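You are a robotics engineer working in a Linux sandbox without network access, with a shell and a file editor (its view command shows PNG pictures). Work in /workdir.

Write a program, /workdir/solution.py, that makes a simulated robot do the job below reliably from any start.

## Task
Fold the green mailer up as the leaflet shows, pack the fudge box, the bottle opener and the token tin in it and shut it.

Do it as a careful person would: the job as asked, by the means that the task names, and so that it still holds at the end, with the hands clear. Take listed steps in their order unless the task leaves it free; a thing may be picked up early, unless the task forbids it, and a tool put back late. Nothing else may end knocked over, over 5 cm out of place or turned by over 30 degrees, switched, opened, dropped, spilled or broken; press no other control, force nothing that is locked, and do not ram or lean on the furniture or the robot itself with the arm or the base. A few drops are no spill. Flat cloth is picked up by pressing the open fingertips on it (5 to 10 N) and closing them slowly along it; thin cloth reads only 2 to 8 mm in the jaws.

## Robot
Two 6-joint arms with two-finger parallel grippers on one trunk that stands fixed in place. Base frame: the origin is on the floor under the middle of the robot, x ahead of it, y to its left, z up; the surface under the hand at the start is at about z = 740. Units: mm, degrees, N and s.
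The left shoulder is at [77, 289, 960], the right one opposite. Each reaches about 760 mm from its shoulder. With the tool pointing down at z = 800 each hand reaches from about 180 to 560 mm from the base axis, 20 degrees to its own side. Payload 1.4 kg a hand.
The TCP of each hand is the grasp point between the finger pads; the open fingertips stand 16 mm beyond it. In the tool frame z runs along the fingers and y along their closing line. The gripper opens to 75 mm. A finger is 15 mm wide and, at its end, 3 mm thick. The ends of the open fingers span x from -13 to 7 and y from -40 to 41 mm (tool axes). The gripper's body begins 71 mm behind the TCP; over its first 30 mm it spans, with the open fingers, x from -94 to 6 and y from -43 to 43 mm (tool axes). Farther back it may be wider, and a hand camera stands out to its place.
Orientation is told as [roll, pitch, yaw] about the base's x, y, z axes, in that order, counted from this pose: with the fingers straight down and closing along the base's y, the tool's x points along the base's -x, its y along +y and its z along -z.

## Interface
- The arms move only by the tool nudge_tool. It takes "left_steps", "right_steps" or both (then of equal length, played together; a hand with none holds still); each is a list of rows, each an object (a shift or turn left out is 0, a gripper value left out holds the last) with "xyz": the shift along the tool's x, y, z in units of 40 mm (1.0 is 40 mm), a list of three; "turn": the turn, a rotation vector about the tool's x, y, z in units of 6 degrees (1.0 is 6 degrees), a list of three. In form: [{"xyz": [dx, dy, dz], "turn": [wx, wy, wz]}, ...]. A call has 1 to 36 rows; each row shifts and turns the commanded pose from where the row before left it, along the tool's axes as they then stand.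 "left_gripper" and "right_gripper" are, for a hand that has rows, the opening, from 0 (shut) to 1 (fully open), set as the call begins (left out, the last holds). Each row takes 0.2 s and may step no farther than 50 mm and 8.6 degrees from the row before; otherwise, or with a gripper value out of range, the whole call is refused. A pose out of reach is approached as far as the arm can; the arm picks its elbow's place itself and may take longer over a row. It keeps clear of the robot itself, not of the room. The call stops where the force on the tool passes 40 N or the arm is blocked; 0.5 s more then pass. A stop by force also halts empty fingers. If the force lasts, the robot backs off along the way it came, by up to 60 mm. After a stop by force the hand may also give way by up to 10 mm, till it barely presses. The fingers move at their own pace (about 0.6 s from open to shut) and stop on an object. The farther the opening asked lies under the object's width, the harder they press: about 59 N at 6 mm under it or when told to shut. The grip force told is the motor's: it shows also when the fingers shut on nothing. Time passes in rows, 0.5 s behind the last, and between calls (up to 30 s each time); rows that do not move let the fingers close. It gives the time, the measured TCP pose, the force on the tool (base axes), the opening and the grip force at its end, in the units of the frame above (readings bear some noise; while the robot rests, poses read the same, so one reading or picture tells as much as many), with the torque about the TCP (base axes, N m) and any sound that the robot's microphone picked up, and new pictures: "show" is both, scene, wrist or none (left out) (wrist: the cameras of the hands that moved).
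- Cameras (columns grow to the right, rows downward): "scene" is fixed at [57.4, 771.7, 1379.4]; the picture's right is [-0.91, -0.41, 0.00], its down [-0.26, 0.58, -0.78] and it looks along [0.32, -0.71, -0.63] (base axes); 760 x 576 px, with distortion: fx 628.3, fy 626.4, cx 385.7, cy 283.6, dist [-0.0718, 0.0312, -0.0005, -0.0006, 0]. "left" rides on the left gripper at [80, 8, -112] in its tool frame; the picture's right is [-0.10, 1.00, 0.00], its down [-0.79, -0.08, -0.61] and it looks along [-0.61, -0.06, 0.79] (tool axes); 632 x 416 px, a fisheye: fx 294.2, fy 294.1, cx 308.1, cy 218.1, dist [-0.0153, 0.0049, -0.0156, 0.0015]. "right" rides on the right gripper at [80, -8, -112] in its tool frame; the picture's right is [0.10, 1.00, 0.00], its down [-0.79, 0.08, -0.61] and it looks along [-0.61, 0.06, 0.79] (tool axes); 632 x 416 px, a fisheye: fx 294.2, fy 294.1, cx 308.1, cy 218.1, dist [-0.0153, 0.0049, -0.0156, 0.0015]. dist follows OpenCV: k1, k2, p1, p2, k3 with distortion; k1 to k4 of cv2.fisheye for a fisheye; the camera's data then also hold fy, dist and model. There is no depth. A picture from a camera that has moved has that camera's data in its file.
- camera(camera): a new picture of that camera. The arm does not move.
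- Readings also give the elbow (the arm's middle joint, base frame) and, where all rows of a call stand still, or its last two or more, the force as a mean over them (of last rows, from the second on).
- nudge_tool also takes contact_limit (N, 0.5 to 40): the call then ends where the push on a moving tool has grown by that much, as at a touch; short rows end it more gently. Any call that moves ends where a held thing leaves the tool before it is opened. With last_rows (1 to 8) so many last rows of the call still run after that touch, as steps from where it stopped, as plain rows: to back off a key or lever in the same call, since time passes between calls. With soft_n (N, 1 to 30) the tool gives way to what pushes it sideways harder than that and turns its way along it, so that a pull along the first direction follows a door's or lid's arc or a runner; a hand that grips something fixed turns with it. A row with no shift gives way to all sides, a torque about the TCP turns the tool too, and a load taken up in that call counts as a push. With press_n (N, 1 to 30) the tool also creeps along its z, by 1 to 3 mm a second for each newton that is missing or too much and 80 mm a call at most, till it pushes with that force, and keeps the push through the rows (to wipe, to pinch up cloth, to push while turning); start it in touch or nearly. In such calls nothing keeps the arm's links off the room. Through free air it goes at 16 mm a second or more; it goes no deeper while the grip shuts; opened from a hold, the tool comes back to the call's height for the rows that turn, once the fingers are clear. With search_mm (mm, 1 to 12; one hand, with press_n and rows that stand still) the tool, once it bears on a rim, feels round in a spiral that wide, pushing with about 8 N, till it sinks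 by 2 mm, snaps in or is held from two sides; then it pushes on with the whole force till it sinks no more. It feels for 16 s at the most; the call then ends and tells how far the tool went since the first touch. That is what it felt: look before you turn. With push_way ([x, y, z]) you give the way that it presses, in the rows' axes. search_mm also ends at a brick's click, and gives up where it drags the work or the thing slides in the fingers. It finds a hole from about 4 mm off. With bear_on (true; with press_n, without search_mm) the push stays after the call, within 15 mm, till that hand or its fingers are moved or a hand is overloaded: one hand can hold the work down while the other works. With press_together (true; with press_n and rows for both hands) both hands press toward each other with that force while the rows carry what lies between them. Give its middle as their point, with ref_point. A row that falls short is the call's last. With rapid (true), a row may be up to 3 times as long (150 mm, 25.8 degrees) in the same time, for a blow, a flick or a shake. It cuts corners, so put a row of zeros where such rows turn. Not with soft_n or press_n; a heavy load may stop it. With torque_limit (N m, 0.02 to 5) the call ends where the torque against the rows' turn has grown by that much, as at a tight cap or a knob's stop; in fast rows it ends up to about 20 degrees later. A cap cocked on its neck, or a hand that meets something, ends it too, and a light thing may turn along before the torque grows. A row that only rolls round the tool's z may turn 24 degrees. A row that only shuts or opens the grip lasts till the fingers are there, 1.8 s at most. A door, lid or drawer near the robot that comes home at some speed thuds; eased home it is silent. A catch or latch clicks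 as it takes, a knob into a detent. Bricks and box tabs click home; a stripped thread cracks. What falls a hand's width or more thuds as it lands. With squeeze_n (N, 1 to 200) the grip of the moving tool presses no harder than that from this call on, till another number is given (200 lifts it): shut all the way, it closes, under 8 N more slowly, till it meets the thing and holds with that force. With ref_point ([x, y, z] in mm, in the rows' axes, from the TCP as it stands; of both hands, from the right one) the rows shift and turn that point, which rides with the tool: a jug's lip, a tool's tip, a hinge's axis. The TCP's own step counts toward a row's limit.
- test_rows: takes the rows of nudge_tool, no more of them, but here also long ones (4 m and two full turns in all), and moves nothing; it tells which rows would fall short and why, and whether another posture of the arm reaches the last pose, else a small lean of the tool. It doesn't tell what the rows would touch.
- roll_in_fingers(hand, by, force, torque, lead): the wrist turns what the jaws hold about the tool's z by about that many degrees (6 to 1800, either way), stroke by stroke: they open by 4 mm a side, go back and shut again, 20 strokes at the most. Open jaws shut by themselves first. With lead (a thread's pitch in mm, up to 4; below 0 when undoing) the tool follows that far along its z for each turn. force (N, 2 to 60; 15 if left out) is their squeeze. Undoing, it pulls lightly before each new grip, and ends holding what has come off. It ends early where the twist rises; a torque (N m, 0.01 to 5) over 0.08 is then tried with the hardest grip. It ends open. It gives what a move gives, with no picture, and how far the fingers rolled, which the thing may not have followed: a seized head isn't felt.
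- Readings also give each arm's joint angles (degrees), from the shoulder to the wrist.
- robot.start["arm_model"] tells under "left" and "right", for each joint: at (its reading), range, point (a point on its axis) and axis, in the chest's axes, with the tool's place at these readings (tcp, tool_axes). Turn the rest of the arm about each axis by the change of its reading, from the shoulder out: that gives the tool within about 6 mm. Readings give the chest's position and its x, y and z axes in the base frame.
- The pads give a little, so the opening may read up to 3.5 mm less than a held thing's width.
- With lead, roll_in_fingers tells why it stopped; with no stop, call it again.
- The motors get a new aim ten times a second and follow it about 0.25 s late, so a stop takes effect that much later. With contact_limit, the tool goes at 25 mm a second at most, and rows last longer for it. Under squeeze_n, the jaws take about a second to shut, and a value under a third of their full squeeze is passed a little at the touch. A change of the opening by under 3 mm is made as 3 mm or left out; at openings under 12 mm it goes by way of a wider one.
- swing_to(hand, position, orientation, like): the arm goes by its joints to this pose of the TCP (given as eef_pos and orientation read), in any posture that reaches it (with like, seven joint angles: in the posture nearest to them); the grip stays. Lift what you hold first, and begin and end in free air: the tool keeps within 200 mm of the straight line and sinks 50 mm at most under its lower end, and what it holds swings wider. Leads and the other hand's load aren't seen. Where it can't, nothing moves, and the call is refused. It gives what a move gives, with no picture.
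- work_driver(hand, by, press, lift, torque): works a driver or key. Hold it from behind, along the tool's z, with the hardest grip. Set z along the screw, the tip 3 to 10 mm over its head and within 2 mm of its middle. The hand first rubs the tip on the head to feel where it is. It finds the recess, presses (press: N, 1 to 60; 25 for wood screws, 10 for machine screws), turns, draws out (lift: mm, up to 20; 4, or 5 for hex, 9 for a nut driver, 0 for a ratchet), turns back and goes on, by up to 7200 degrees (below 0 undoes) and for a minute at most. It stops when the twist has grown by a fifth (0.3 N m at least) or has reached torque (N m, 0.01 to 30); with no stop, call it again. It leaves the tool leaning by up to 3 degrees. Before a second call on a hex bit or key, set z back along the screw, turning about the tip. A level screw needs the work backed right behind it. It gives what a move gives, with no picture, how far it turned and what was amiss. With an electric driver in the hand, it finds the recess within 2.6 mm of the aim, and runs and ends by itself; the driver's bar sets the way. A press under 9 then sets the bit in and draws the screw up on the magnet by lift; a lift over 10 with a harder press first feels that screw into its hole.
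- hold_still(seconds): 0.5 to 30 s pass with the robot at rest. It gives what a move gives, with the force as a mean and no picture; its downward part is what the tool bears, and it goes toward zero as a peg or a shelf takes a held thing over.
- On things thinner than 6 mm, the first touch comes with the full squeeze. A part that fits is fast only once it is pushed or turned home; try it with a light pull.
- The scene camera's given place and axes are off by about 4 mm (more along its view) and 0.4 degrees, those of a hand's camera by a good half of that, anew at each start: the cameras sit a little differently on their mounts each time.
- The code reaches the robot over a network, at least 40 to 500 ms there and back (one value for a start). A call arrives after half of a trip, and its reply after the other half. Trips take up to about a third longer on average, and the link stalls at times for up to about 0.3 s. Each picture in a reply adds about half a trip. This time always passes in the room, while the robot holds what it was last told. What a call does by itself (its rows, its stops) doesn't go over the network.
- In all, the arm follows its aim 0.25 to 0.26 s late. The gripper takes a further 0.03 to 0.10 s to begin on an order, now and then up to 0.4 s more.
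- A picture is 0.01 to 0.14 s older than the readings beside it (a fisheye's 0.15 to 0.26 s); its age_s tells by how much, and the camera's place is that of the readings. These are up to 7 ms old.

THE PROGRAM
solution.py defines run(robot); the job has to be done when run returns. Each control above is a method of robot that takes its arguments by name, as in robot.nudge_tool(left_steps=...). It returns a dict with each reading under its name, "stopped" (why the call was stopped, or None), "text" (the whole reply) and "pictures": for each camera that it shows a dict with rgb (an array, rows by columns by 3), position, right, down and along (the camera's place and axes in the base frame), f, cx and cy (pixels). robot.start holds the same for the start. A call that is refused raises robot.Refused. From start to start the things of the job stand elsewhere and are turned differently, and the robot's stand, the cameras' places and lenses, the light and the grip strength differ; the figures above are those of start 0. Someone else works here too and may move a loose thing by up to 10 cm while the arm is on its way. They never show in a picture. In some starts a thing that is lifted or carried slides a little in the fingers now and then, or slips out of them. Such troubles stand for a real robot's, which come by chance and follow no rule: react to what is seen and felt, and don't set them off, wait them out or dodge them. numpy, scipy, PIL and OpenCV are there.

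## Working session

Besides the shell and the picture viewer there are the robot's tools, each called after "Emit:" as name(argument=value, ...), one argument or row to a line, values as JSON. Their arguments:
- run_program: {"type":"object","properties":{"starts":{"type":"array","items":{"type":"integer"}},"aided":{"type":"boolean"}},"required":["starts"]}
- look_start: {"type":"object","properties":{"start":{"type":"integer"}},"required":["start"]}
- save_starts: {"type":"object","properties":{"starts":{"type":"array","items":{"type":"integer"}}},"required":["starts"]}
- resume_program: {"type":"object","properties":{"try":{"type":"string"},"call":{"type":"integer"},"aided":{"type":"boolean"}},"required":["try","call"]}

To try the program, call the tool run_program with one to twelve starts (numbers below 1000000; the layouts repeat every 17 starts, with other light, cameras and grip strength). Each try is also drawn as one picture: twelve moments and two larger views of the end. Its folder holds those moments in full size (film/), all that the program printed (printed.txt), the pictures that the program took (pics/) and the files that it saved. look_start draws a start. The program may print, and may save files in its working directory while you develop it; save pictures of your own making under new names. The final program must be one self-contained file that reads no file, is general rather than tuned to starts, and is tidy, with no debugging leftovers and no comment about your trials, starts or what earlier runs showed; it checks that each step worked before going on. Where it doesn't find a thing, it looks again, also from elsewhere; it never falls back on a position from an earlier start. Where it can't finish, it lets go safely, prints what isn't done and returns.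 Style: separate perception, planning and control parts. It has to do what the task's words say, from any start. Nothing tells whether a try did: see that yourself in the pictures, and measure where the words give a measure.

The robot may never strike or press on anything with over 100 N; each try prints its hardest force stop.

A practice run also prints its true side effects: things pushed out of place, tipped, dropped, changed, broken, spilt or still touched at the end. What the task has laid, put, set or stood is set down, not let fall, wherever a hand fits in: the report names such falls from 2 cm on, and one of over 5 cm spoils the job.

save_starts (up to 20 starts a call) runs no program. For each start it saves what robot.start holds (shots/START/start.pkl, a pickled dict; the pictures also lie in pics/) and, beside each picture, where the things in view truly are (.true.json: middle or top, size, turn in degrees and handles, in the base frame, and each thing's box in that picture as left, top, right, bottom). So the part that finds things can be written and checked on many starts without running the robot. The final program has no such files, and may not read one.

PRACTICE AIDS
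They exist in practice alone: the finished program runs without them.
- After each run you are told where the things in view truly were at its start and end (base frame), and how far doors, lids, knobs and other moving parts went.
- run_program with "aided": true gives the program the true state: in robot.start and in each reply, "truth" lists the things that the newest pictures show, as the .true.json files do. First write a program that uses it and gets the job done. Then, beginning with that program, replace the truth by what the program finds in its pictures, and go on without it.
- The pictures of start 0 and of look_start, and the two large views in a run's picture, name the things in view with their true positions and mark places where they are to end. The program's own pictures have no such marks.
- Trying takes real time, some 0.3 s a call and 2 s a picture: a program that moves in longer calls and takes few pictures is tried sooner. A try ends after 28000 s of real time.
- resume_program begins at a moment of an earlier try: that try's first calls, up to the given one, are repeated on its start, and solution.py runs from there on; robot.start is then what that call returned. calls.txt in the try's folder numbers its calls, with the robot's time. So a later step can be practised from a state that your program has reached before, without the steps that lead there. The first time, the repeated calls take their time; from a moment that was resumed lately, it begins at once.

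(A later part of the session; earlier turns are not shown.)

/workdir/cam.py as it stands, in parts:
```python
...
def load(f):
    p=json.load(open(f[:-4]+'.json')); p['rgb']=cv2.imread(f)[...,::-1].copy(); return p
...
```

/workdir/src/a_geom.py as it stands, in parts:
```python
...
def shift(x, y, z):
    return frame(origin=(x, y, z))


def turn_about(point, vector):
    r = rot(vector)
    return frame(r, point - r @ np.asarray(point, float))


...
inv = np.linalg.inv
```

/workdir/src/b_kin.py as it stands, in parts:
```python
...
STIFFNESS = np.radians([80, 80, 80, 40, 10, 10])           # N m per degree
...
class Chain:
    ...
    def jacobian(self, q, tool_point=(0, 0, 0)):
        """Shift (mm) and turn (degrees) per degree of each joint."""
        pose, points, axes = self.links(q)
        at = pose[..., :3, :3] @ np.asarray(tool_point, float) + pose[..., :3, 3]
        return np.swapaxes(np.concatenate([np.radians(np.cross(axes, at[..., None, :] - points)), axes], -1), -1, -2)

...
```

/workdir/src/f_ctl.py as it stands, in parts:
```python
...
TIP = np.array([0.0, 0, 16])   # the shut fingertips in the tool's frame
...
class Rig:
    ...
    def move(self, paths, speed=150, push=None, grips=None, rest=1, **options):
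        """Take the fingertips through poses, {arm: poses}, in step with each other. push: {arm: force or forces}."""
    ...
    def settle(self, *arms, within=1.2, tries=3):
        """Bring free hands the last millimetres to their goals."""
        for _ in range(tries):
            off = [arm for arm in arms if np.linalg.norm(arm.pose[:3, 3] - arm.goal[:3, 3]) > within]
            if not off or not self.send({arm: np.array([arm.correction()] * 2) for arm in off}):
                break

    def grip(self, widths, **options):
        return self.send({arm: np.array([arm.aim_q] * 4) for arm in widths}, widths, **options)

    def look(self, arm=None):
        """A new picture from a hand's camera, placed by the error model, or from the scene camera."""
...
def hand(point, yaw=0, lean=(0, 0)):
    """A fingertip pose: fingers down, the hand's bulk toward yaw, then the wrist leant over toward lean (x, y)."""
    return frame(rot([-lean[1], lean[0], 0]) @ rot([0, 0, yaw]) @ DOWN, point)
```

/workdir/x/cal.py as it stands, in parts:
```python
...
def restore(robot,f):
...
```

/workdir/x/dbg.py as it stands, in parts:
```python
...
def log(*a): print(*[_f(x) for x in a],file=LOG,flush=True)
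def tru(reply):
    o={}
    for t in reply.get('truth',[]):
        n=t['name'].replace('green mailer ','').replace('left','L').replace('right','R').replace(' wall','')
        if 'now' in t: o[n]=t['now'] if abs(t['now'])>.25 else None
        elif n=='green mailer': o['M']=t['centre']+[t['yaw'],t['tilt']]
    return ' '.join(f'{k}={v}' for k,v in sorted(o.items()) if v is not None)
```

```bash
cd /workdir && cat src/e_see.py src/f_ctl.py x/dbg.py x/cal.py x/e6.py dry.py
```

```text
# ======================================================================
# Perception: the flat blank
# ======================================================================

def rim_edges(view, camera, reach):
    """Where green gives way to the table near each rim point; camera is in the blank's frame."""
    uv, seen = view.project(RIM, camera)
    tangent = unit(view.project(RIM + np.cross(RIM_NORMALS, [0, 0, 1]), camera)[0] - uv)
    normal = tangent[:, ::-1] * [1, -1]
    normal *= np.sign(((view.project(RIM + RIM_NORMALS, camera)[0] - uv) * normal).sum(1))[:, None]
    steps = np.arange(-reach - 4, reach + 4.1, 0.5)
    colour = view.sample(uv[:, None] + steps[:, None] * normal[:, None], cv2.GaussianBlur(view.rgb, (0, 0), 0.7))
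    green, red = colour[..., 1] - colour[..., 0], colour[..., 0]
    drop = green[:, 6:-10] - green[:, 10:-6]
    i, k = np.arange(len(RIM)), np.clip(drop.argmax(1), 1, drop.shape[1] - 2)
    a, b, c = drop[i, k - 1], drop[i, k], drop[i, k + 1]
    offset = steps[k + 8] + 0.5 * np.clip(0.5 * (a - c) / (a - 2 * b + c - 1e-6), -1, 1)
    seen &= (green[i, k + 2] > 5) & (green[i, k + 15] < -18) & (red[i, k + 15] > 1.3 * red[i, k + 2])
    return uv + offset[:, None] * normal, normal, seen


def fit_camera_to_blank(view, camera, reaches=(35, 25, 12, 6, 3, 3)):
    """The camera's pose in the flat blank's frame, from a guess of it; None if too little of the rim fits."""
    step = np.zeros(6)
    for reach in reaches:
        edges, normal, seen = rim_edges(view, nudged(camera, step), reach)
        if seen.sum() < 30:
            return None

        def misfit(s):
            across = ((view.project(RIM[seen], nudged(camera, s))[0] - edges[seen]) * normal[seen]).sum(1)
            return np.concatenate([across, s[:3] / 40, s[3:] / 10])

        fit = optimize.least_squares(misfit, step, loss="cauchy", f_scale=reach / 5, x_scale=[1, 1, 1, .3, .3, .3])
        step = fit.x
    return nudged(camera, step) if (np.abs(fit.fun[:-6]) < 0.7).sum() >= 100 else None


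# ======================================================================
# Control: the arms, commanded in true room coordinates
# ======================================================================

TIP = np.array([0.0, 0, 16])   # the shut fingertips in the tool's frame


class Trouble(Exception):
    """A step did not work."""


class Arm:
    def __init__(self, name, start):
        self.name = name
        self.chain = Chain(start["arm_model"][name], np.array(start["chest position"]))
        self.errors = ERROR_MEAN.copy()
        self.sightings = []
        self.heading = np.zeros(6)
        self.push = np.zeros(6)
        self.lags = np.array([-FRICTION_LAG, FRICTION_LAG])
        self.run_up = np.zeros(6)
        self.take(start)
        self.aim, self.aim_q, self.goal_q = self.reading, self.q, self.q
        self.mount = self.nominal_mount = inv(self.reading) @ View(start["pictures"][name]).pose

    def take(self, reply):
        turn = Rotation.from_euler("xyz", reply[self.name + "_orientation"], degrees=True).as_matrix()
        self.reading = frame(turn @ DOWN, reply[self.name + "_eef_pos"])
        self.q = self.chain.solve(self.reading, np.array(reply[self.name + "_joint angles"])[JOINTS])[0]
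        self.force = np.array(reply.get(self.name + "_mean force", reply[self.name + "_wrist_force"]))
        self.width = reply[self.name + "_gripper_width"]

    @property
    def link_q(self):
        """The links' angles: the motors' angles less the play in the gears."""
        return self.q - BACKLASH * np.clip((self.aim_q - self.q) / FRICTION_LAG, -1, 1)

    @property
    def pose(self):
        """Where the fingertips truly are."""
        return self.chain.true_pose(self.link_q, self.errors) @ shift(*TIP)

    @property
    def goal(self):
        """Where the fingertips were last sent."""
        return self.chain.true_pose(self.goal_q, self.errors) @ shift(*TIP)

    @property
    def camera(self):
        return self.chain.true_pose(self.link_q, self.errors) @ self.mount

    def joints_for(self, poses):
        return self.chain.solve(poses @ shift(*-TIP), self.goal_q, self.errors)

    def plan(self, poses, forces):
        """Joint aims that follow the poses in spite of friction, and push with the forces."""
        q, miss = self.joints_for(poses)
        if miss.max() > 4:
            raise Trouble(f"the {self.name} hand cannot reach {np.round(poses[miss.argmax(), :3, 3])}")
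        push = (np.degrees(self.chain.jacobian(q, TIP)[:, :3]) * forces[..., None]).sum(1) / 1000 / STIFFNESS
        aims = []
        for row, extra in zip(q, push):
            moved = row - self.goal_q
            self.heading = np.clip(self.heading + moved / 0.15, -1, 1)
            self.run_up = np.where(moved * self.run_up >= 0, self.run_up + moved, moved)
            aims.append(row + self.lead(self.heading) + extra)
            self.goal_q, self.push = row, extra
        return np.array(aims)

    def lead(self, heading):
        """How far the aim has to run ahead of joints that move this way."""
        return self.lags.mean(0) + heading * ((self.lags[1] - self.lags[0]) / 2 + BACKLASH)

    def learn_lags(self):
        """After a free move, note how far each joint that ran a good way stayed behind its aim."""
        for way, sign in enumerate((-1, 1)):
            lag = sign * np.clip(sign * (self.aim_q - self.q), 0.3 * FRICTION_LAG, 1.7 * FRICTION_LAG)
            self.lags[way] += np.where(sign * self.run_up > 3, 0.25 * (lag - self.lags[way]), 0)

    def correction(self):
        """A joint aim that takes each joint the rest of the way to its goal."""
        miss = self.goal_q - self.link_q
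        lag = self.aim_q - self.q
        far = np.abs(miss) > 0.15
        onward = lag * np.sign(miss) > 0.6 * FRICTION_LAG
        aim = np.where(onward, self.aim_q + 0.8 * miss, self.goal_q + self.lead(0.8 * np.sign(miss)))
        self.heading = np.where(far, np.sign(miss), self.heading)
        return np.where(far, aim, self.aim_q)

    def calibrate(self, blanks):
        """Fit the error model to the sightings: (link angles, blank number, camera in the blank's frame)."""
        q = np.array([s[0] for s in self.sightings])
        seen = np.array([blanks[s[1]] @ s[2] for s in self.sightings]) @ inv(self.mount)

        def misfit(errors):
            miss = gap(seen, self.chain.true_pose(q, errors)) / [.7, .7, .7, .15, .15, .15]
            return np.concatenate([miss.ravel(), (errors - ERROR_MEAN) / ERROR_SPREAD])

        fit = optimize.least_squares(misfit, self.errors, x_scale=ERROR_SPREAD)
        self.errors = fit.x
        return np.abs(fit.fun[:6 * len(q)]).max()


class Rig:
    """Both arms."""

    def __init__(self, robot):
        self.robot = robot
        self.left, self.right = Arm("left", robot.start), Arm("right", robot.start)
        self.arms = [self.left, self.right]
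        self.reply = robot.start

    def take(self, reply):
        self.reply = reply
        for arm in self.arms:
            arm.take(reply)

    def send(self, aims, grips=None, **options):
        """Play joint aims, {arm: rows}; returns False if the robot stopped or fell short."""
        count = max(len(a) for a in aims.values())
        tracks = {arm: np.vstack([arm.aim_q, a] + [a[-1:]] * (count - len(a))) for arm, a in aims.items()}
        strides = np.array([gap(p[1:], p[:-1]) for p in (arm.chain.read_pose(t) for arm, t in tracks.items())])
        parts = np.maximum(np.linalg.norm(strides[..., :3], axis=-1) / 45, np.linalg.norm(strides[..., 3:], axis=-1) / 8)
        times = np.concatenate([i + np.arange(1, n + 1) / n for i, n in enumerate(parts.max(0).astype(int) + 1)])
        for first in range(0, len(times), 36):
            call = dict(options)
            for arm, track in tracks.items():
                q = np.array([np.interp(times[first:first + 36], np.arange(count + 1), joint) for joint in track.T]).T
                poses = arm.chain.read_pose(q)
                steps = inv(np.concatenate([[arm.aim], poses[:-1]])) @ poses
                call[arm.name + "_steps"] = [{"xyz": (s[:3, 3] / 40).tolist(), "turn": (unrot(s) / 6).tolist()}
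                                             for s in steps]
                if grips and arm in grips:
                    call[arm.name + "_gripper"] = float(np.clip(grips[arm] / 75, 0, 1))
                arm.aim, arm.aim_q = poses[-1], q[-1]
            self.take(self.robot.nudge_tool(**call))
            if self.reply["stopped"] or "short" in self.reply["text"]:
                log("STOP", self.reply["stopped"], [l for l in self.reply["text"].split("\n") if "short" in l])
                for arm in tracks:
                    arm.aim, arm.aim_q, arm.goal_q = arm.reading, arm.q, arm.q
                return False
        return True

    def move(self, paths, speed=150, push=None, grips=None, rest=1, **options):
        """Take the fingertips through poses, {arm: poses}, in step with each other. push: {arm: force or forces}."""
        ways = {arm: np.concatenate([[arm.goal], np.reshape(p, (-1, 4, 4))]) for arm, p in paths.items()}
        legs = np.array([gap(w[1:], w[:-1]) for w in ways.values()])
        lengths = np.maximum(np.linalg.norm(legs[..., :3], axis=-1), 4 * np.linalg.norm(legs[..., 3:], axis=-1)).max(0)
        marks = np.concatenate([[0], np.cumsum(lengths + 1e-3)])
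        count = int(marks[-1] / (0.2 * speed)) + 1
        at = np.interp(np.arange(1, count + 1) / count * marks[-1], marks, np.arange(len(marks)))
        leg = np.minimum(at.astype(int), len(lengths) - 1)
        aims = {}
        for (arm, way), steps in zip(ways.items(), legs):
            poses = nudged(way[leg], steps[leg] * (at - leg)[:, None])
            forces = np.broadcast_to((push or {}).get(arm, np.zeros(3)), (len(lengths), 3))[leg]
            rows = arm.plan(poses, forces)
            aims[arm] = np.vstack([rows] + [rows[-1:]] * rest)
        done = self.send(aims, grips, **options)
        if done and rest >= 2 and not push:
            for arm in aims:
                arm.learn_lags()
        return done

    def settle(self, *arms, within=1.2, tries=3):
        """Bring free hands the last millimetres to their goals."""
        for _ in range(tries):
            off = [arm for arm in arms if np.linalg.norm(arm.pose[:3, 3] - arm.goal[:3, 3]) > within]
            if not off or not self.send({arm: np.array([arm.correction()] * 2) for arm in off}):
                break

    def grip(self, widths, **options):
        return self.send({arm: np.array([arm.aim_q] * 4) for arm in widths}, widths, **options)

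    def look(self, arm=None):
        """A new picture from a hand's camera, placed by the error model, or from the scene camera."""
        name = arm.name if arm else "scene"
        reply = self.robot.camera(camera=name)
        view = View(reply["pictures"][name])
        if arm:
            if arm.name + "_eef_pos" in reply:
                self.take(reply)
            view.pose = arm.camera
        self.seen = reply
        return view


def hand(point, yaw=0, lean=(0, 0)):
    """A fingertip pose: fingers down, the hand's bulk toward yaw, then the wrist leant over toward lean (x, y)."""
    return frame(rot([-lean[1], lean[0], 0]) @ rot([0, 0, yaw]) @ DOWN, point)
import pickle, json, os, sys, time
LOG=open('log.txt','w')
def _f(x):
    if isinstance(x,np.ndarray): return np.round(x.astype(float),1).tolist()
    if isinstance(x,(float,np.floating)): return round(float(x),2)
    if isinstance(x,dict): return {k:_f(v) for k,v in x.items()}
    if isinstance(x,(list,tuple)): return [_f(v) for v in x]
    return x
def log(*a): print(*[_f(x) for x in a],file=LOG,flush=True)
def tru(reply):
    o={}
    for t in reply.get('truth',[]):
        n=t['name'].replace('green mailer ','').replace('left','L').replace('right','R').replace(' wall','')
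        if 'now' in t: o[n]=t['now'] if abs(t['now'])>.25 else None
        elif n=='green mailer': o['M']=t['centre']+[t['yaw'],t['tilt']]
    return ' '.join(f'{k}={v}' for k,v in sorted(o.items()) if v is not None)
def calibrate(rig,M):
    for arm,s in((rig.left,1),(rig.right,-1)):
        other=rig.right if s==1 else rig.left
        rig.move({other:hand([300,-s*380,960]),arm:hand([330,s*200,940],-20*s)},grips={arm:75})
        c=M[:3,3]
        tips=[]
        for dx,dy,z,yaw,lx,ly in[(20,30,160,-20,-20,10),(40,60,110,-50,-20,20),(-40,90,90,20,0,30),(60,-40,80,-70,-30,10),(0,-40,130,0,-35,-10),(-70,20,70,-100,-20,15),(50,110,70,40,-20,10),(20,0,90,-35,-30,-10)]:
            rig.move({arm:hand(c+[dx,s*dy,z],s*yaw,(lx,s*ly))},rest=3)
            v=rig.look(arm);cam=fit_camera_to_blank(v,inv(M)@v.pose)
            t=finger_tips(v,arm.nominal_mount)
            if t is not None:
                tips.append(t);t=np.median(tips,0)
                d=optimize.least_squares(lambda d:np.r_[(v.project(FINGER_CORNERS,shift(*d)@arm.nominal_mount)[0]-t).ravel()/.6,d/2],np.zeros(3)).x
                arm.mount=shift(*d)@arm.nominal_mount
            if cam is None: log('nofit');continue
            e=gap(M@cam@inv(arm.mount),arm.pose@shift(*-TIP));tr=gap(arm.pose,arm.goal)
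            arm.sightings.append((arm.link_q,0,cam));w=arm.calibrate([M])
            log(arm.name,'pred err',e,'track',tr,w,len(tips))
        log(arm.errors,arm.mount[:3,3]-arm.nominal_mount[:3,3])
def save(rig,name,**k):
    pickle.dump(({a.name:{n:v for n,v in a.__dict__.items() if n!='chain'} for a in rig.arms},{a.name:a.chain.__dict__ for a in rig.arms},k),open(name,'wb'))
def restore(robot,f):
    A,C,k=pickle.load(open(f,'rb'));rig=Rig.__new__(Rig);rig.robot=robot;rig.arms=[]
    for n in('left','right'):
        a=Arm.__new__(Arm);a.__dict__=A[n];a.chain=Chain.__new__(Chain);a.chain.__dict__=C[n];setattr(rig,n,a);rig.arms.append(a)
    rig.reply=robot.start
    for a in rig.arms:
        if not hasattr(a,'lags'): a.lags=np.array([-FRICTION_LAG,FRICTION_LAG]);a.run_up=np.zeros(6)
    return rig,k

def probe(rig,arm,poses):
    q,m=arm.joints_for(np.array(poses));P=arm.chain.read_pose(q);st=inv(np.concatenate([[arm.aim],P[:-1]]))@P
    t=rig.robot.test_rows(**{arm.name+'_steps':[{"xyz":(s[:3,3]/40).tolist(),"turn":(unrot(s)/6).tolist()} for s in st]})['text']
    return t,m.max()
def arc(name,a,rho,along=0,off=0):
    _,c,w,_=PANELS[name];w=np.array([*w,0.]);u=np.array([abs(w[1]),abs(w[0]),0.]);z=np.array([0,0,1.]);a=np.radians(a)
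    return np.array([*c,BOARD/2])+u*along+rho*(w*np.cos(a)+z*np.sin(a))+off*(w*np.sin(a)-z*np.cos(a))
def ang(rig,n):
    for t in rig.reply.get('truth',[]):
        if t['name']=='green mailer '+n: return t['now']
def run(robot):
    rig,k=restore(robot,'/workdir/runs/005_start16/cal.pkl');M=k['M'];L,R=rig.arms;Q=M[:3,:3]
    def st(t,arm=R): log(t,(inv(M)@arm.pose)[:3,3],'F',Q.T@arm.force,tru(rig.reply))
    o=(180,(22,-12));ol=(0,(-35,0))
    rig.move({L:M@hand([-50,0,30],*ol),R:M@hand([45,-150,50],*o)},grips={L:75},rest=2)
    rig.move({L:M@hand([-50,0,4],*ol),R:M@hand([45,-138,0],*o)},push={L:np.array([0,0,-10])},speed=60)
    rig.look()
    def rad(n,a,f): return Q@(f*unit(arc(n,a,0)-arc(n,a,1)))
    rig.move({R:M@hand([45,-125,-1],*o)},push={R:Q@[0,4,0]},speed=40);st('in')
    A=[10,20,30,40,50]
    rig.move({R:[M@hand(arc('front',a,66,45,2),*o) for a in A]},push={R:np.array([rad('front',a,4) for a in A])},speed=50);st('lift')
    rig.move({R:M@hand([45,-145,50],*o)},speed=80);st('release')
    o=(180,(22,-30))
    for top in(90,120,150):
        a0=ang(rig,'front wall') or 0
        rig.move({R:[M@hand([45,-145,6],*o),M@hand([45,-115,5],*o)]+[M@hand(arc('front',a,50,45,5),*o) for a in np.arange(max(a0,20),top+1,10)]},speed=90);st(top)
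        if top==90:
            rig.take(robot.hold_still(seconds=2));st('held')
        rig.move({R:[M@hand(arc('front',a,50,45,5),*o) for a in np.arange(top,89,-15)]+[M@hand([45,-145,60],*o)]},speed=90);st('release')
        if top==90:
            rig.take(robot.hold_still(seconds=3));st('wait')
    o=(90,(15,-5));nm=('inner',RIGHT)
    rig.move({R:[M@hand([200,-160,90],135,(25,-15)),M@hand([250,0,60],*o),M@hand([245,0,2],*o)]},speed=200);st('above')
    rig.move({R:M@hand([231,0,0],*o)},push={R:Q@[-4,0,-1]},speed=40);st('in')
    P=[[230,0,12],[226,0,28],[217,0,48],[203,0,68]]
    rig.move({R:[M@hand(p,*o) for p in P]},push={R:np.array([rad(nm,a,4) for a in(5,15,30,45)])},speed=50);st('lift')
    rig.move({R:M@hand([175,0,55],90,(35,-5))},push={R:Q@[-2,0,-2]},speed=50);st('under')
    rig.move({R:M@hand([140,0,45],90,(35,-5))},speed=50);st('fwd')
    rig.move({R:M@hand([105,0,45],90,(35,-5))},speed=50);st('fwd');rig.look()
    rig.move({R:M@hand([250,0,60],90,(35,-5))},speed=120);st('release');rig.look()

    rig.move({L:hand([330,300,900],0),R:hand([330,-300,900],0)},speed=200,rest=2,grips={L:0})
    log('before swing',R.aim_q-R.q)
    P=R.aim@shift(0,10,0);rig.take(robot.swing_to(hand='right',position=P[:3,3].tolist(),orientation=Rotation.from_matrix(P[:3,:3]@DOWN).as_euler('xyz',degrees=True).tolist()))
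    log('swing',rig.reply['t'],gap(R.reading,P),rig.reply['text'][-200:]);R.aim=P;R.aim_q=R.goal_q=R.chain.solve(P,R.q)[0]
    for d in(40,-40,40,-40):
        rig.move({R:shift(d,d,d*.5)@R.goal},rest=2);log(gap(R.pose,R.goal),R.aim_q-R.q)
    rng=np.random.default_rng(1);D=[];t0=time.time()
    def rows(a,P): return [{"xyz":(s[:3,3]/40).tolist(),"turn":(unrot(s)/6).tolist()} for s in inv(np.concatenate([[a.aim],P[:-1]]))@P]
    while len(D)<(3 if globals().get('DRY') else 220) and time.time()-t0<240:
        PP={}
        c=np.array([rng.uniform(280,470),rng.uniform(-40,40),0])
        for a,s in((L,1),(R,-1)):
            e=c+[rng.uniform(-60,60),-s*20,rng.uniform(760,860)];yaw=-s*rng.uniform(-60,130);lean=(rng.uniform(-40,10),s*rng.uniform(-10,40))
            PP[a]=np.array([hand(e+[0,s*d,0],yaw,lean) for d in np.linspace(175,0,36)])@shift(*-TIP)
        if max(a.chain.solve(P,a.q)[1].max() for a,P in PP.items())>1: continue
        t=robot.test_rows(left_steps=rows(L,PP[L]),right_steps=rows(R,PP[R]))['text'];D.append((PP[L],PP[R],t))
    pickle.dump(D,open('col.pkl','wb'));log(len(D),time.time()-t0)
    for d in D[:3]: log(d[2])
"""kinematic stand-in: checks syntax, reach and row limits of solution.py"""
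import sys,os,pickle,runpy,numpy as np
os.makedirs('/tmp/dry',exist_ok=True);os.chdir('/tmp/dry')
G=runpy.run_path('/workdir/solution.py');g=G['run'].__globals__
from scipy.spatial.transform import Rotation
class Robot:
    class Refused(Exception): pass
    def __init__(s,n):
        s.start=pickle.load(open(f'/workdir/shots/{n}/start.pkl','rb'));s.r=dict(s.start);s.n=0
        s.a={h:g['Arm'](h,s.start) for h in('left','right')}
    def sync(s,rig):
        for a in rig.arms: s.a[a.name].aim=a.aim;s.a[a.name].q=a.q
    def nudge_tool(s,**k):
        s.n+=1
        for h,a in s.a.items():
            rows=k.get(h+'_steps',[]);assert len(rows)<=36
            for row in rows:
                d=np.array(row.get('xyz',[0,0,0]))*40;w=np.array(row.get('turn',[0,0,0]))*6
                assert np.linalg.norm(d)<=50 and np.linalg.norm(w)<=8.6,(d,w)
                a.aim=a.aim@g['frame'](g['rot'](w),d);q=a.chain.solve(a.aim,a.q)[0];f=g['FRICTION_LAG'];a.q=np.clip(a.q,q-f,q+f)
            P=a.chain.read_pose(a.q);s.r[h+'_eef_pos']=P[:3,3];s.r[h+'_orientation']=Rotation.from_matrix(P[:3,:3]@g['DOWN']).as_euler('xyz',degrees=True)
            s.r[h+'_joint angles']=np.insert(a.q,2,0)
            if h+'_gripper' in k: s.r[h+'_gripper_width']=75*k[h+'_gripper']
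        s.r['t']+=.7+.2*max(len(k.get(h+'_steps',[])) for h in s.a);return dict(s.r)
    def camera(s,camera): return dict(s.r)
    def swing_to(s,hand,position,orientation):
        s.a[hand].aim=g['frame'](Rotation.from_euler('xyz',orientation,degrees=True).as_matrix()@g['DOWN'],position);return s.nudge_tool(**{hand+'_steps':[{}]})
    def hold_still(s,seconds): return dict(s.r)
    def test_rows(s,**k): return dict(s.r,text='ok')
r=Robot(int(sys.argv[1]) if len(sys.argv)>1 else 16)
if 'restore' in g:
    o=g['restore']
    def rs(*a):
        x=o(*a);r.sync(x[0]);return x
    g['restore']=rs
g['DRY']=True
g['run'](r);print('dry ok',r.n,'calls',round(r.r['t']),'s')
```

View /workdir/start0/pics/000_scene.png

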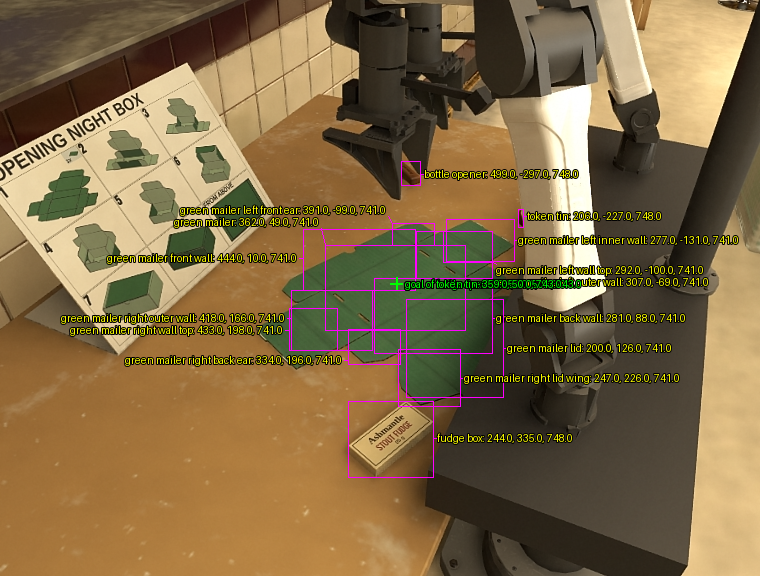

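```bash
cd /workdir && cat runs/006_start16/log.txt | cut -c1-260; echo; cat runs/008_start16/log.txt | cut -c1-300; ls runs/008_start16 runs/008_start16/film; cat x/e4.py; python3 -c "
import json
for t in json.load(open('shots/16/pics/000_scene.true.json')): print(t)
" | cut -c1-400 | head -30
```

```text
90 [15, -15] 0.01 every row is in reach
90 [35, -15] 0.01 every row is in reach
90 [0, -30] 0.0 every row is in reach
180 [15, -15] 0.0 right hand would fall short: row 26 (row 26: the arm would meet the other arm; short by 5.0 mm and 0.0 degrees; no clear posture reaches the last pose from here; it does with the tool turned by [11.0, 9.0, 5.0] degrees about the b
135 [15, -15] 0.0 every row is in reach
30 [15, -25] 0.01 every row is in reach
above [248.4, -3.3, 6.6] F [0.2, 0.8, 1.7] L back ear=0.0 L front ear=0.0 L inner=-0.0 L outer=0.0 L top=-0.0 M=[448.0, 7.0, 741.0, -94.0, 0] R front ear=-0.0 R inner=-0.0 R outer=0.1 R top=-0.0 back=0.0 front=0.0
down [248.4, -3.0, 2.3] F [3.3, 0.7, 7.9] L back ear=0.0 L front ear=0.0 L inner=-0.0 L outer=0.0 L top=-0.0 M=[448.0, 7.0, 741.0, -94.0, 0] R front ear=-0.0 R inner=-0.0 R outer=0.1 R top=-0.0 back=0.0 front=0.0
in [231.1, -1.2, 1.6] F [4.2, -4.5, 4.4] L back ear=0.0 L front ear=0.0 L inner=-0.0 L outer=0.0 L top=-0.0 M=[448.0, 7.0, 741.0, -94.0, 0] R front ear=-0.0 R inner=-0.0 R outer=0.1 R top=-0.0 back=0.0 front=0.0
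10 [230.0, -1.3, 10.9] F [3.3, -0.8, -3.5] L back ear=0.0 L front ear=0.0 L inner=-0.0 L outer=0.0 L top=-0.0 M=[448.0, 7.0, 741.0, -94.0, 0] R front ear=-0.0 R inner=1.4 R outer=3.1 R top=1.7 back=0.0 front=0.0
25 [227.7, -1.0, 25.8] F [4.6, -0.4, -2.7] L back ear=0.0 L front ear=0.0 L inner=-0.0 L outer=0.0 L top=-0.0 M=[448.0, 7.0, 741.0, -94.0, 0] R front ear=-0.0 R inner=4.8 R outer=6.4 R top=5.3 back=0.0 front=0.0
[205, 0, 30] [206.3, -2.1, 27.1] F [-0.5, 5.0, -2.5] L back ear=0.0 L front ear=0.0 L inner=-0.0 L outer=0.0 L top=-0.0 M=[448.0, 7.0, 741.0, -94.0, 0] R back ear=-0.0 R front ear=-0.0 R inner=0.4 R outer=-0.0 R top=0.2 front=0.0
[180, 0, 30] [181.6, -1.5, 28.6] F [0.5, -3.2, 1.2] L back ear=0.0 L front ear=0.0 L inner=-0.0 L outer=0.0 L top=-0.0 M=[448.0, 7.0, 741.0, -94.0, 0] R back ear=-0.0 R front ear=-0.0 R inner=0.4 R outer=-0.0 R top=0.2 front=0.0
[150, 0, 35] [150.9, 1.3, 34.2] F [1.6, -2.8, -0.7] L back ear=0.0 L front ear=0.0 L inner=-0.0 L outer=0.0 L top=-0.0 M=[448.0, 7.0, 741.0, -94.0, 0] R back ear=-0.0 R front ear=-0.0 R inner=0.4 R outer=-0.0 R top=0.2 front=0.0
[120, 0, 40] [121.4, -0.7, 37.6] F [2.8, -5.9, 1.7] L back ear=0.0 L front ear=0.0 L inner=-0.0 L outer=0.0 L top=-0.0 M=[448.0, 7.0, 741.0, -94.0, 0] R back ear=-0.0 R front ear=-0.0 R inner=0.4 R outer=-0.0 R top=0.2 front=0.0
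[102, 0, 45] [102.8, -0.2, 44.0] F [1.9, -5.8, 2.3] L back ear=0.0 L front ear=0.0 L inner=-0.0 L outer=0.0 L top=-0.0 M=[448.0, 7.0, 741.0, -94.0, 0] R back ear=-0.0 R front ear=-0.0 R inner=0.4 R outer=-0.0 R top=0.2 front=0.0
back [202.0, -0.2, 68.2] F [-0.6, 1.9, -1.8] L back ear=0.0 L front ear=0.0 L inner=-0.0 L outer=0.0 L top=-0.0 M=[448.0, 7.0, 741.0, -94.0, 0] R front ear=-0.0 R inner=0.4 R outer=-0.0 R top=0.2 back=0.0 front=0.0
back [261.4, -2.1, 67.6] F [-1.7, -7.3, 0.4] L back ear=0.0 L front ear=0.0 L inner=-0.0 L outer=0.0 L top=-0.0 M=[448.0, 7.0, 741.0, -94.0, 0] R front ear=-0.0 R inner=0.4 R outer=-0.0 R top=0.2 back=0.0 front=0.0
wait [261.7, -1.9, 67.7] F [-1.4, -6.3, 0.6] L back ear=0.0 L front ear=0.0 L inner=-0.0 L outer=0.0 L top=-0.0 M=[448.0, 7.0, 741.0, -94.0, 0] R front ear=-0.0 R inner=0.4 R outer=-0.0 R top=0.2 back=0.0 front=0.0
above [71.5, -141.8, -3.9] F [2.1, -3.0, 2.0] L back ear=0.0 L front ear=0.0 L inner=-0.0 L outer=0.0 L top=-0.0 M=[449.0, 6.0, 741.0, -94.0, 0] R front ear=-0.0 R inner=0.4 R outer=-0.0 R top=0.2 back=0.0 front=0.0
in [72.7, -121.7, 0.2] F [3.1, -5.5, 3.4] L back ear=0.0 L front ear=0.1 L inner=-0.0 L outer=0.0 L top=-0.0 M=[452.0, 6.0, 741.0, -92.0, 0] R front ear=0.0 R inner=0.4 R outer=-0.0 R top=0.2 back=-0.0 front=0.1
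10 [67.1, -108.2, 18.9] F [-0.5, -0.8, -3.6] L back ear=0.0 L front ear=0.1 L inner=-0.0 L outer=0.0 L top=-0.0 M=[452.0, 5.0, 741.0, -92.0, 0] R front ear=0.0 R inner=0.4 R outer=0.0 R top=0.2 back=-0.0 front=1.3
25 [68.8, -104.5, 33.4] F [-0.0, -1.1, -3.7] L back ear=0.0 L front ear=0.1 L inner=-0.0 L outer=0.0 L top=-0.0 M=[452.0, 5.0, 741.0, -92.0, 0] R front ear=0.0 R inner=0.4 R outer=0.0 R top=0.2 back=-0.0 front=1.3
45 [72.8, -94.9, 30.3] F [0.1, 1.5, 2.4] L back ear=0.0 L front ear=0.1 L inner=-0.0 L outer=0.0 L top=-0.0 M=[452.0, 5.0, 741.0, -92.0, 0] R front ear=0.0 R inner=0.4 R outer=0.0 R top=0.2 back=-0.0 front=1.3
70 [69.1, -76.2, 44.9] F [-0.5, -1.7, -3.3] L back ear=0.0 L front ear=0.1 L inner=-0.0 L outer=0.0 L top=-0.0 M=[452.0, 5.0, 741.0, -92.0, 0] R front ear=0.0 R inner=0.4 R outer=0.0 R top=0.2 back=-0.0 front=1.3
90 [70.1, -64.3, 45.2] F [4.0, -4.8, 1.5] L back ear=0.0 L front ear=0.1 L inner=-0.0 L outer=0.0 L top=-0.0 M=[452.0, 5.0, 741.0, -92.0, 0] R front ear=0.0 R inner=0.4 R outer=0.0 R top=0.2 back=-0.0 front=1.3
back [71.1, -139.7, 44.2] F [-3.0, 3.6, -1.9] L back ear=0.0 L front ear=0.1 L inner=-0.0 L lid wing=0.0 L outer=0.0 L top=-0.0 M=[453.0, 5.0, 741.0, -92.0, 0] R front ear=0.0 R outer=0.0 R top=0.2 back=-0.0 front=1.2
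wait [71.2, -139.9, 44.5] F [-2.5, 3.6, -2.3] L back ear=0.0 L front ear=0.1 L inner=-0.0 L lid wing=0.0 L outer=0.0 L top=-0.0 M=[453.0, 5.0, 741.0, -92.0, 0] R front ear=0.0 R outer=0.0 R top=0.2 back=-0.0 front=1.2
30 [71.1, -105.3, 18.2] F [1.8, -3.3, 3.2] L back ear=0.0 L front ear=0.1 L inner=-0.0 L outer=0.0 L top=-0.0 M=[453.0, 5.0, 741.0, -92.0, 0] R front ear=0.0 R inner=0.4 R outer=0.0 R top=0.2 back=0.0 front=1.2
60 [69.2, -87.8, 40.1] F [0.2, -1.2, -3.8] L back ear=0.0 L front ear=0.1 L inner=-0.0 L outer=0.0 L top=-0.0 M=[453.0, 5.0, 741.0, -92.0, 0] R front ear=0.0 R inner=0.4 R outer=0.0 R top=0.2 back=0.0 front=1.2
90 [69.3, -64.5, 48.7] F [2.9, -3.6, 2.1] L back ear=0.0 L front ear=0.1 L inner=-0.0 L outer=0.0 L top=-0.0 M=[453.0, 5.0, 741.0, -92.0, 0] R front ear=0.0 R inner=0.4 R outer=0.0 R top=0.2 back=0.0 front=1.2
110 [70.9, -48.4, 47.3] F [2.7, -5.0, 2.5] L back ear=0.0 L front ear=0.1 L inner=-0.0 L outer=0.0 L top=-0.0 M=[453.0, 5.0, 741.0, -92.0, 0] R front ear=0.0 R inner=0.4 R outer=0.0 R top=0.2 back=0.0 front=1.2
130 [70.9, -34.5, 40.0] F [1.9, -5.2, 2.9] L back ear=0.0 L front ear=0.1 L inner=-0.0 L outer=0.0 L top=-0.0 M=[453.0, 5.0, 741.0, -92.0, 0] R front ear=0.0 R inner=0.4 R outer=0.0 R top=0.2 back=0.0 front=1.2
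back [70.9, -129.9, 79.0] F [-2.4, 4.1, -1.9] L back ear=0.0 L front ear=0.1 L inner=-0.0 L lid wing=0.0 L outer=0.0 L top=-0.0 M=[453.0, 5.0, 741.0, -92.0, 0] R front ear=0.0 R outer=0.0 R top=0.2 back=0.0 front=1.2
wait [71.4, -130.5, 78.8] F [-2.6, 3.8, -2.0] L back ear=0.0 L front ear=0.1 L inner=-0.0 L lid wing=0.0 L outer=0.0 L top=-0.0 M=[453.0, 5.0, 741.0, -92.0, 0] R front ear=0.0 R outer=0.0 R top=0.2 back=0.0 front=1.2

in [49.5, -119.3, 0.1] F [3.8, -7.8, 3.0] M=[452.0, 6.0, 741.0, -93.0, 0]
lift [53.1, -96.7, 46.1] F [0.5, -0.9, -2.8] M=[453.0, 5.0, 741.0, -92.0, 0] front=1.2
release [47.5, -144.8, 48.5] F [-3.7, 3.2, -1.9] M=[453.0, 5.0, 741.0, -92.0, 0] front=1.2
90 [46.4, -62.7, 49.8] F [2.2, -3.2, 1.1] M=[455.0, 4.0, 741.0, -91.0, 0] front=0.9
held [46.4, -62.9, 49.4] F [3.2, -3.5, 1.5] M=[456.0, 4.0, 741.0, -91.0, 0] front=0.9
release [45.6, -145.3, 59.0] F [-3.5, 3.4, -2.3] M=[456.0, 4.0, 741.0, -91.0, 0] front=0.9
wait [46.1, -145.4, 59.0] F [-3.7, 3.0, -2.6] M=[456.0, 4.0, 741.0, -91.0, 0] front=0.9
120 [47.0, -37.6, 43.6] F [4.2, -4.3, 1.5] M=[456.0, 4.0, 741.0, -91.0, 0] front=1.0
release [45.1, -144.9, 59.1] F [-4.2, 2.8, -2.2] M=[456.0, 4.0, 741.0, -91.0, 0] front=1.0
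150 [47.5, -19.3, 26.6] F [3.1, -4.4, 3.3] M=[457.0, 3.0, 741.0, -91.0, 0] front=1.0
release [45.0, -144.7, 59.0] F [-3.2, 3.3, -2.7] M=[457.0, 3.0, 741.0, -91.0, 0] front=1.0
above [247.9, -3.3, 2.1] F [1.9, 2.4, 6.6] M=[457.0, 3.0, 741.0, -91.0, 0] front=1.0
in [237.6, -3.3, 1.7] F [6.8, -6.0, 4.9] M=[457.0, 3.0, 741.0, -91.0, 0] front=1.0
lift [196.9, -5.6, 60.7] F [0.1, -0.9, -2.6] M=[457.0, 3.0, 741.0, -91.0, 0] R outer=0.5 front=1.0
under [172.3, -5.4, 50.0] F [-0.2, 0.1, 3.0] M=[457.0, 3.0, 741.0, -91.0, 0] R outer=0.5 front=1.0
fwd [141.7, -2.5, 42.8] F [1.7, -6.5, 1.5] M=[457.0, 3.0, 741.0, -91.0, 0] R outer=0.5 front=1.0
fwd [106.0, -1.1, 43.8] F [1.7, -6.7, 1.2] M=[457.0, 3.0, 741.0, -91.0, 0] R outer=0.5 front=1.0
release [252.5, -0.7, 59.5] F [-1.1, -7.0, 1.2] M=[457.0, 3.0, 741.0, -91.0, 0] R outer=0.5 front=1.0
before swing [0.4, -1.1, 0.8, 0.4, 0.4, 0.4]
swing 142.1 [4.7, -1.3, -2.1, 0.2, -0.1, 0.3] .3
right_joint angles: [2.4, 13.5, 0.0, 104.8, 65.2, 91.4, 1.9]
right_elbow: [141.9, -297.1, 1217.0]
chest position: [-0.1, -0.0, 959.9]
chest axes: [[1.0, 0.0, 0.0], [0.0, 1.0, 0.0], [0.0, 0.0, 1.0]]
[-2.9, 2.0, -1.9, 0.0, 0.5, 0.3] [0.1, 1.2, -1.4, 0.6, 0.0, 0.5]
[1.0, -0.2, 0.4, 0.0, -0.3, -0.1] [-0.3, -1.1, 0.9, -0.6, 0.6, -0.5]
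[-1.7, 0.8, -0.8, -0.2, 0.2, -0.1] [0.1, 1.3, -1.3, 0.6, -0.2, 0.2]
[1.0, 0.1, 0.0, -0.1, -0.3, -0.0] [-0.4, -1.2, 0.8, -0.5, 0.5, -0.7]
220 236.34
every row is in reach
left hand would fall short: row 33 (row 33: the arm would meet the other arm; short by 4.0 mm and 0.0 degrees; another posture of the arm reaches the last pose)
every row is in reach
runs/008_start16:
calls.txt
col.pkl
film
film.png
log.txt
pics
printed.txt
solution.py

runs/008_start16/film:
00_78s.png
01_87s.png
02_99s.png
03_110s.png
04_123s.png
05_133s.png
06_136s.png
07_152s.png
08_168s.png
09_187s.png
10_207s.png
11_224s.png
def run(robot):
    rig,k=restore(robot,'/workdir/runs/005_start16/cal.pkl');M=k['M'];L,R=rig.arms;Q=M[:3,:3]
    def st(t,arm=R): log(t,(inv(M)@arm.pose)[:3,3],'F',Q.T@arm.force,tru(rig.reply))
    rig.move({L:M@hand([-70,0,30],90,(-30,-15))},rest=2)
    rig.move({L:M@hand([-70,0,4],90,(-30,-15))},push={L:np.array([0,0,-8])},speed=60)
    for yaw,lean in[(90,(15,-15)),(90,(35,-15)),(90,(0,-30)),(180,(15,-15)),(135,(15,-15)),(30,(15,-25))]:
        t,m=probe(rig,R,[M@hand([x,0,40],yaw,lean) for x in range(200,-60,-10)]);log(yaw,lean,m,t[:230])
    rig.look()
    o=(90,(15,-5))
    rig.move({R:[M@hand([250,0,60],*o),M@hand([248,0,10],*o)]},rest=2);st('above')
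    rig.move({R:M@hand([246,0,1],*o)},push={R:np.array([0,0,-2])},speed=40);st('down')
    rig.move({R:M@hand([231,0,1],*o)},push={R:Q@[-3,0,-2]},speed=30);st('in');rig.look(R)
    nm=('inner',RIGHT)
    for a in(10,25):
        rig.move({R:M@hand(arc(nm,a,62),*o)},push={R:Q@[-3,0,0]},speed=30);st(a)
    rig.look(R)
    for p in([205,0,30],[180,0,30],[150,0,35],[120,0,40],[102,0,45]):
        rig.move({R:M@hand(p,90,(30,-10))},speed=50);st(p)
    rig.look()
    rig.move({R:M@hand([200,0,70],90,(30,-10))},speed=60);st('back')
    rig.move({R:M@hand([260,0,70],90,(30,-10))},speed=60);st('back')
    rig.take(robot.hold_still(seconds=3));st('wait');rig.look()
    o=(30,(10,-15))
    rig.move({R:[M@hand([200,-150,80],*o),M@hand([70,-150,40],*o),M@hand([70,-140,0],*o)]},rest=2);st('above')
    rig.move({R:M@hand([70,-124,0],*o)},push={R:Q@[0,3,0]},speed=30);st('in');rig.look(R)
    for a in(10,25):
        rig.move({R:M@hand(arc('front',a,64,70),*o)},push={R:Q@[0,3,0]},speed=30);st(a)
    o=(30,(10,-30))
    for a in(45,70,90):
        rig.move({R:M@hand(arc('front',a,45,70,4),*o)},speed=50);st(a)
    rig.look()
    rig.move({R:M@hand([70,-140,45],*o)},speed=50);st('back')
    rig.take(robot.hold_still(seconds=3));st('wait');rig.look(R)
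    for a in(30,60,90,110,130):
        rig.move({R:M@hand(arc('front',a,48,70,5),*o)},speed=50);st(a)
    rig.move({R:[M@hand([70,-70,70],*o),M@hand([70,-130,80],*o)]},speed=50);st('back')
    rig.take(robot.hold_still(seconds=3));st('wait');rig.look(R);rig.look()
time_s
things
```

```bash
cd /workdir && python3 - <<'E'
import re
s=open('src/f_ctl.py').read()
s=s.replace("""        push = (np.degrees(self.chain.jacobian(q, TIP)[:, :3]) * forces[..., None]).sum(1) / 1000 / STIFFNESS
""","""        jacobian = self.chain.jacobian(q, TIP) * np.repeat([np.degrees(1e-3), 1], 3)[:, None]
        push = (jacobian[:, :forces.shape[1]] * forces[..., None]).sum(1) / STIFFNESS
""")
s=s.replace("""            forces = np.broadcast_to((push or {}).get(arm, np.zeros(3)), (len(lengths), 3))[leg]
""","""            forces = (np.zeros((len(lengths), 1)) + (push or {}).get(arm, np.zeros(3)))[leg]
""")
open('src/f_ctl.py','w').write(s)
E
cat > x/e7.py <<'E'
def run(robot):
    rig,k=restore(robot,'/workdir/runs/005_start16/cal.pkl');M=k['M'];L,R=rig.arms;Q=M[:3,:3]
    def st(t,arm=R): log(t,(inv(M)@arm.pose)[:3,3],'w',arm.width,rig.reply.get(arm.name+'_grip_force'),'F',Q.T@arm.force,tru(rig.reply))
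    def wr(f,r): f=np.array(f,float);return np.r_[Q@f,Q@np.cross(r,f)/1000]
    rig.move({L:hand([300,380,900],0)},speed=200);rig.look()
    # right inner wall by pad pinch
    def pinch(A,out,yaw,lean,sq,N,angles):
        out=np.array([*out,0.]);A=np.array([*A,2.6]);ax=np.cross(out,[0,0,1])
        c=A+37.5*out
        P=turn_about(A,ax*-2)@hand(c,yaw,lean)
        rig.move({R:[M@shift(0,0,50)@P,M@shift(0,0,8)@P]},grips={R:75},rest=2,squeeze_n=sq);rig.settle(R);st('above')
        rig.move({R:M@P},push={R:wr([0,0,-N],-20*out)},speed=40,rest=2);st('down')
        rig.grip({R:0});st('shut');rig.look(R)
        P=shift(*((R.width/2-37.5)*out))@P
        for a in angles:
            rig.move({R:M@turn_about(A,ax*a)@P},push={R:wr([0,0,-N],-35*out)},speed=50,rest=1);st(a)
        rig.look(R);rig.look()
        rig.grip({R:75});st('open')
        rig.move({R:M@shift(*(15*out+[0,0,60]))@turn_about(A,ax*a)@P},speed=100);st('up')
    pinch((157,0),(1,0),90,(0,-10),4,12,[4,8,14,22,32,45])
    pinch((45,-50),(0,-1),180,(10,0),4,12,[4,8,14,20])
E
./mk e7
```

```text
    rows = arm.plan(poses, forces)
  File "/workdir/solution.py", line 403, in plan
    raise Trouble(f"the {self.name} hand cannot reach {np.round(poses[miss.argmax(), :3, 3])}")
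<run_path>.Trouble: the right hand cannot reach [ 437. -165.  802.]
```

```bash
cd /workdir && sed -i 's/pinch((157,0),(1,0),90,(0,-10),4,12,\[4,8,14,22,32,45\])/pinch((157,-25),(1,0),90,(0,-12),4,12,[4,8,14,22,32,40])/' x/e7.py && ./mk e7
```

```text
dry ok 21 calls 37 s
```

Emit:
resume_program(
  try="005_start16",
  call=35,
  aided=true,
)

```text
start 16: the program ran to its end; ended at 144 s after 34 calls; force stops 0; side effects: none; picture: runs/009_start16/film.png
truly, at the start (base frame, mm): green mailer middle [448.0, 8.0, 741.0], turned -94.0 degrees; fudge box middle [599.0, 433.0, 748.0], turned 173.0 degrees; green mailer inside top [452.0, 7.0, 743.0], turned -94.0 degrees; bottle opener middle [699.0, -274.0, 748.0], turned -14.0 degrees; token tin middle [587.0, -212.0, 748.0], turned 62.0 degrees; green mailer left front ear middle [367.0, 134.0, 741.0], turned to -0.0 degrees (shut 90.0, open 0.0); green mailer front wall middle [358.0, 13.0, 741.0], turned to -0.0 degrees (shut 90.0, open 0.0); green mailer left outer wall middle [456.0, 137.0, 741.0], turned to -0.0 degrees (shut 90.0, open 0.0); green mailer left wall top middle [459.0, 172.0, 741.0], turned to 0.0 degrees (shut 90.0, open 0.0); green mailer right front ear middle [351.0, -108.0, 741.0], turned to -0.0 degrees (shut 90.0, open 0.0); green mailer left inner wall middle [461.0, 206.0, 741.0], turned to 0.0 degrees (shut 90.0, open 0.0); green mailer left back ear middle [545.0, 123.0, 741.0], turned to 0.0 degrees (shut 90.0, open 0.0); green mailer right outer wall middle [440.0, -122.0, 741.0], turned to -0.0 degrees (shut 90.0, open 0.0); green mailer back wall middle [538.0, 2.0, 741.0], turned to -0.0 degrees (shut 90.0, open 0.0); green mailer right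 wall top middle [437.0, -157.0, 741.0], turned to 0.0 degrees (shut 90.0, open 0.0); green mailer right inner wall middle [435.0, -191.0, 741.0], turned to 0.0 degrees (shut 90.0, open 0.0)
truly, at the end (base frame, mm): green mailer middle [439.0, 8.0, 742.0], turned -95.0 degrees; fudge box middle [599.0, 433.0, 748.0], turned 173.0 degrees; green mailer inside top [443.0, 8.0, 743.0], turned -95.0 degrees; bottle opener middle [699.0, -274.0, 748.0], turned -14.0 degrees; token tin middle [587.0, -212.0, 748.0], turned 62.0 degrees; green mailer front wall middle [349.0, 16.0, 742.0], turned to 0.1 degrees (shut 90.0, open 0.0); green mailer right front ear middle [340.0, -105.0, 742.0], turned to 0.0 degrees (shut 90.0, open 0.0); green mailer right outer wall middle [428.0, -121.0, 742.0], turned to 0.0 degrees (shut 90.0, open 0.0); green mailer right wall top middle [425.0, -156.0, 742.0], turned to 3.8 degrees (shut 90.0, open 0.0); green mailer left front ear middle [360.0, 136.0, 742.0], turned to 0.2 degrees (shut 90.0, open 0.0); green mailer right inner wall middle [422.0, -190.0, 748.0], turned to 7.2 degrees (shut 90.0, open 0.0); green mailer back wall middle [529.0, 0.0, 742.0], turned to -0.0 degrees (shut 90.0, open 0.0); green mailer right back ear middle [517.0, -120.0, 742.0], turned to 0.1 degrees (shut 90.0, open 0.0); green mailer left outer wall middle [450.0, 138.0, 742.0], turned to 0.0 degrees (shut 90.0, open 0.0); green mailer left wall top middle [453.0, 172.0, 742.0], turned to -0.0 degrees (shut 90.0, open 0.0); green mailer left back ear middle [538.0, 121.0, 742.0], turned to 0.1 degrees (shut 90.0, open 0.0)
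truly, parts that move: green mailer left front ear turns from 90 (shut) to 0 (open) degrees: -0 at the start, -0 to 0.2 on the way, 0.2 at the end; green mailer front wall turns from 90 (shut) to 0 (open) degrees: -0 at the start, -0 to 9 on the way, 0.1 at the end; green mailer left outer wall turns from 90 (shut) to 0 (open) degrees: -0 at the start, -0 to 0.2 on the way, 0 at the end; green mailer left wall top turns from 90 (shut) to 0 (open) degrees: 0 at the start, 0 to 0 on the way, -0 at the end; green mailer right front ear turns from 90 (shut) to 0 (open) degrees: -0 at the start, -0 to -0 on the way, 0 at the end; green mailer left inner wall turns from 90 (shut) to 0 (open) degrees: 0 at the start, 0 to 0 on the way, -0 at the end; green mailer left back ear turns from 90 (shut) to 0 (open) degrees: 0 at the start, 0 to 0.1 on the way, 0.1 at the end; green mailer right outer wall turns from 90 (shut) to 0 (open) degrees: -0 at the start, -0.2 to 0.3 on the way, 0 at the end
```

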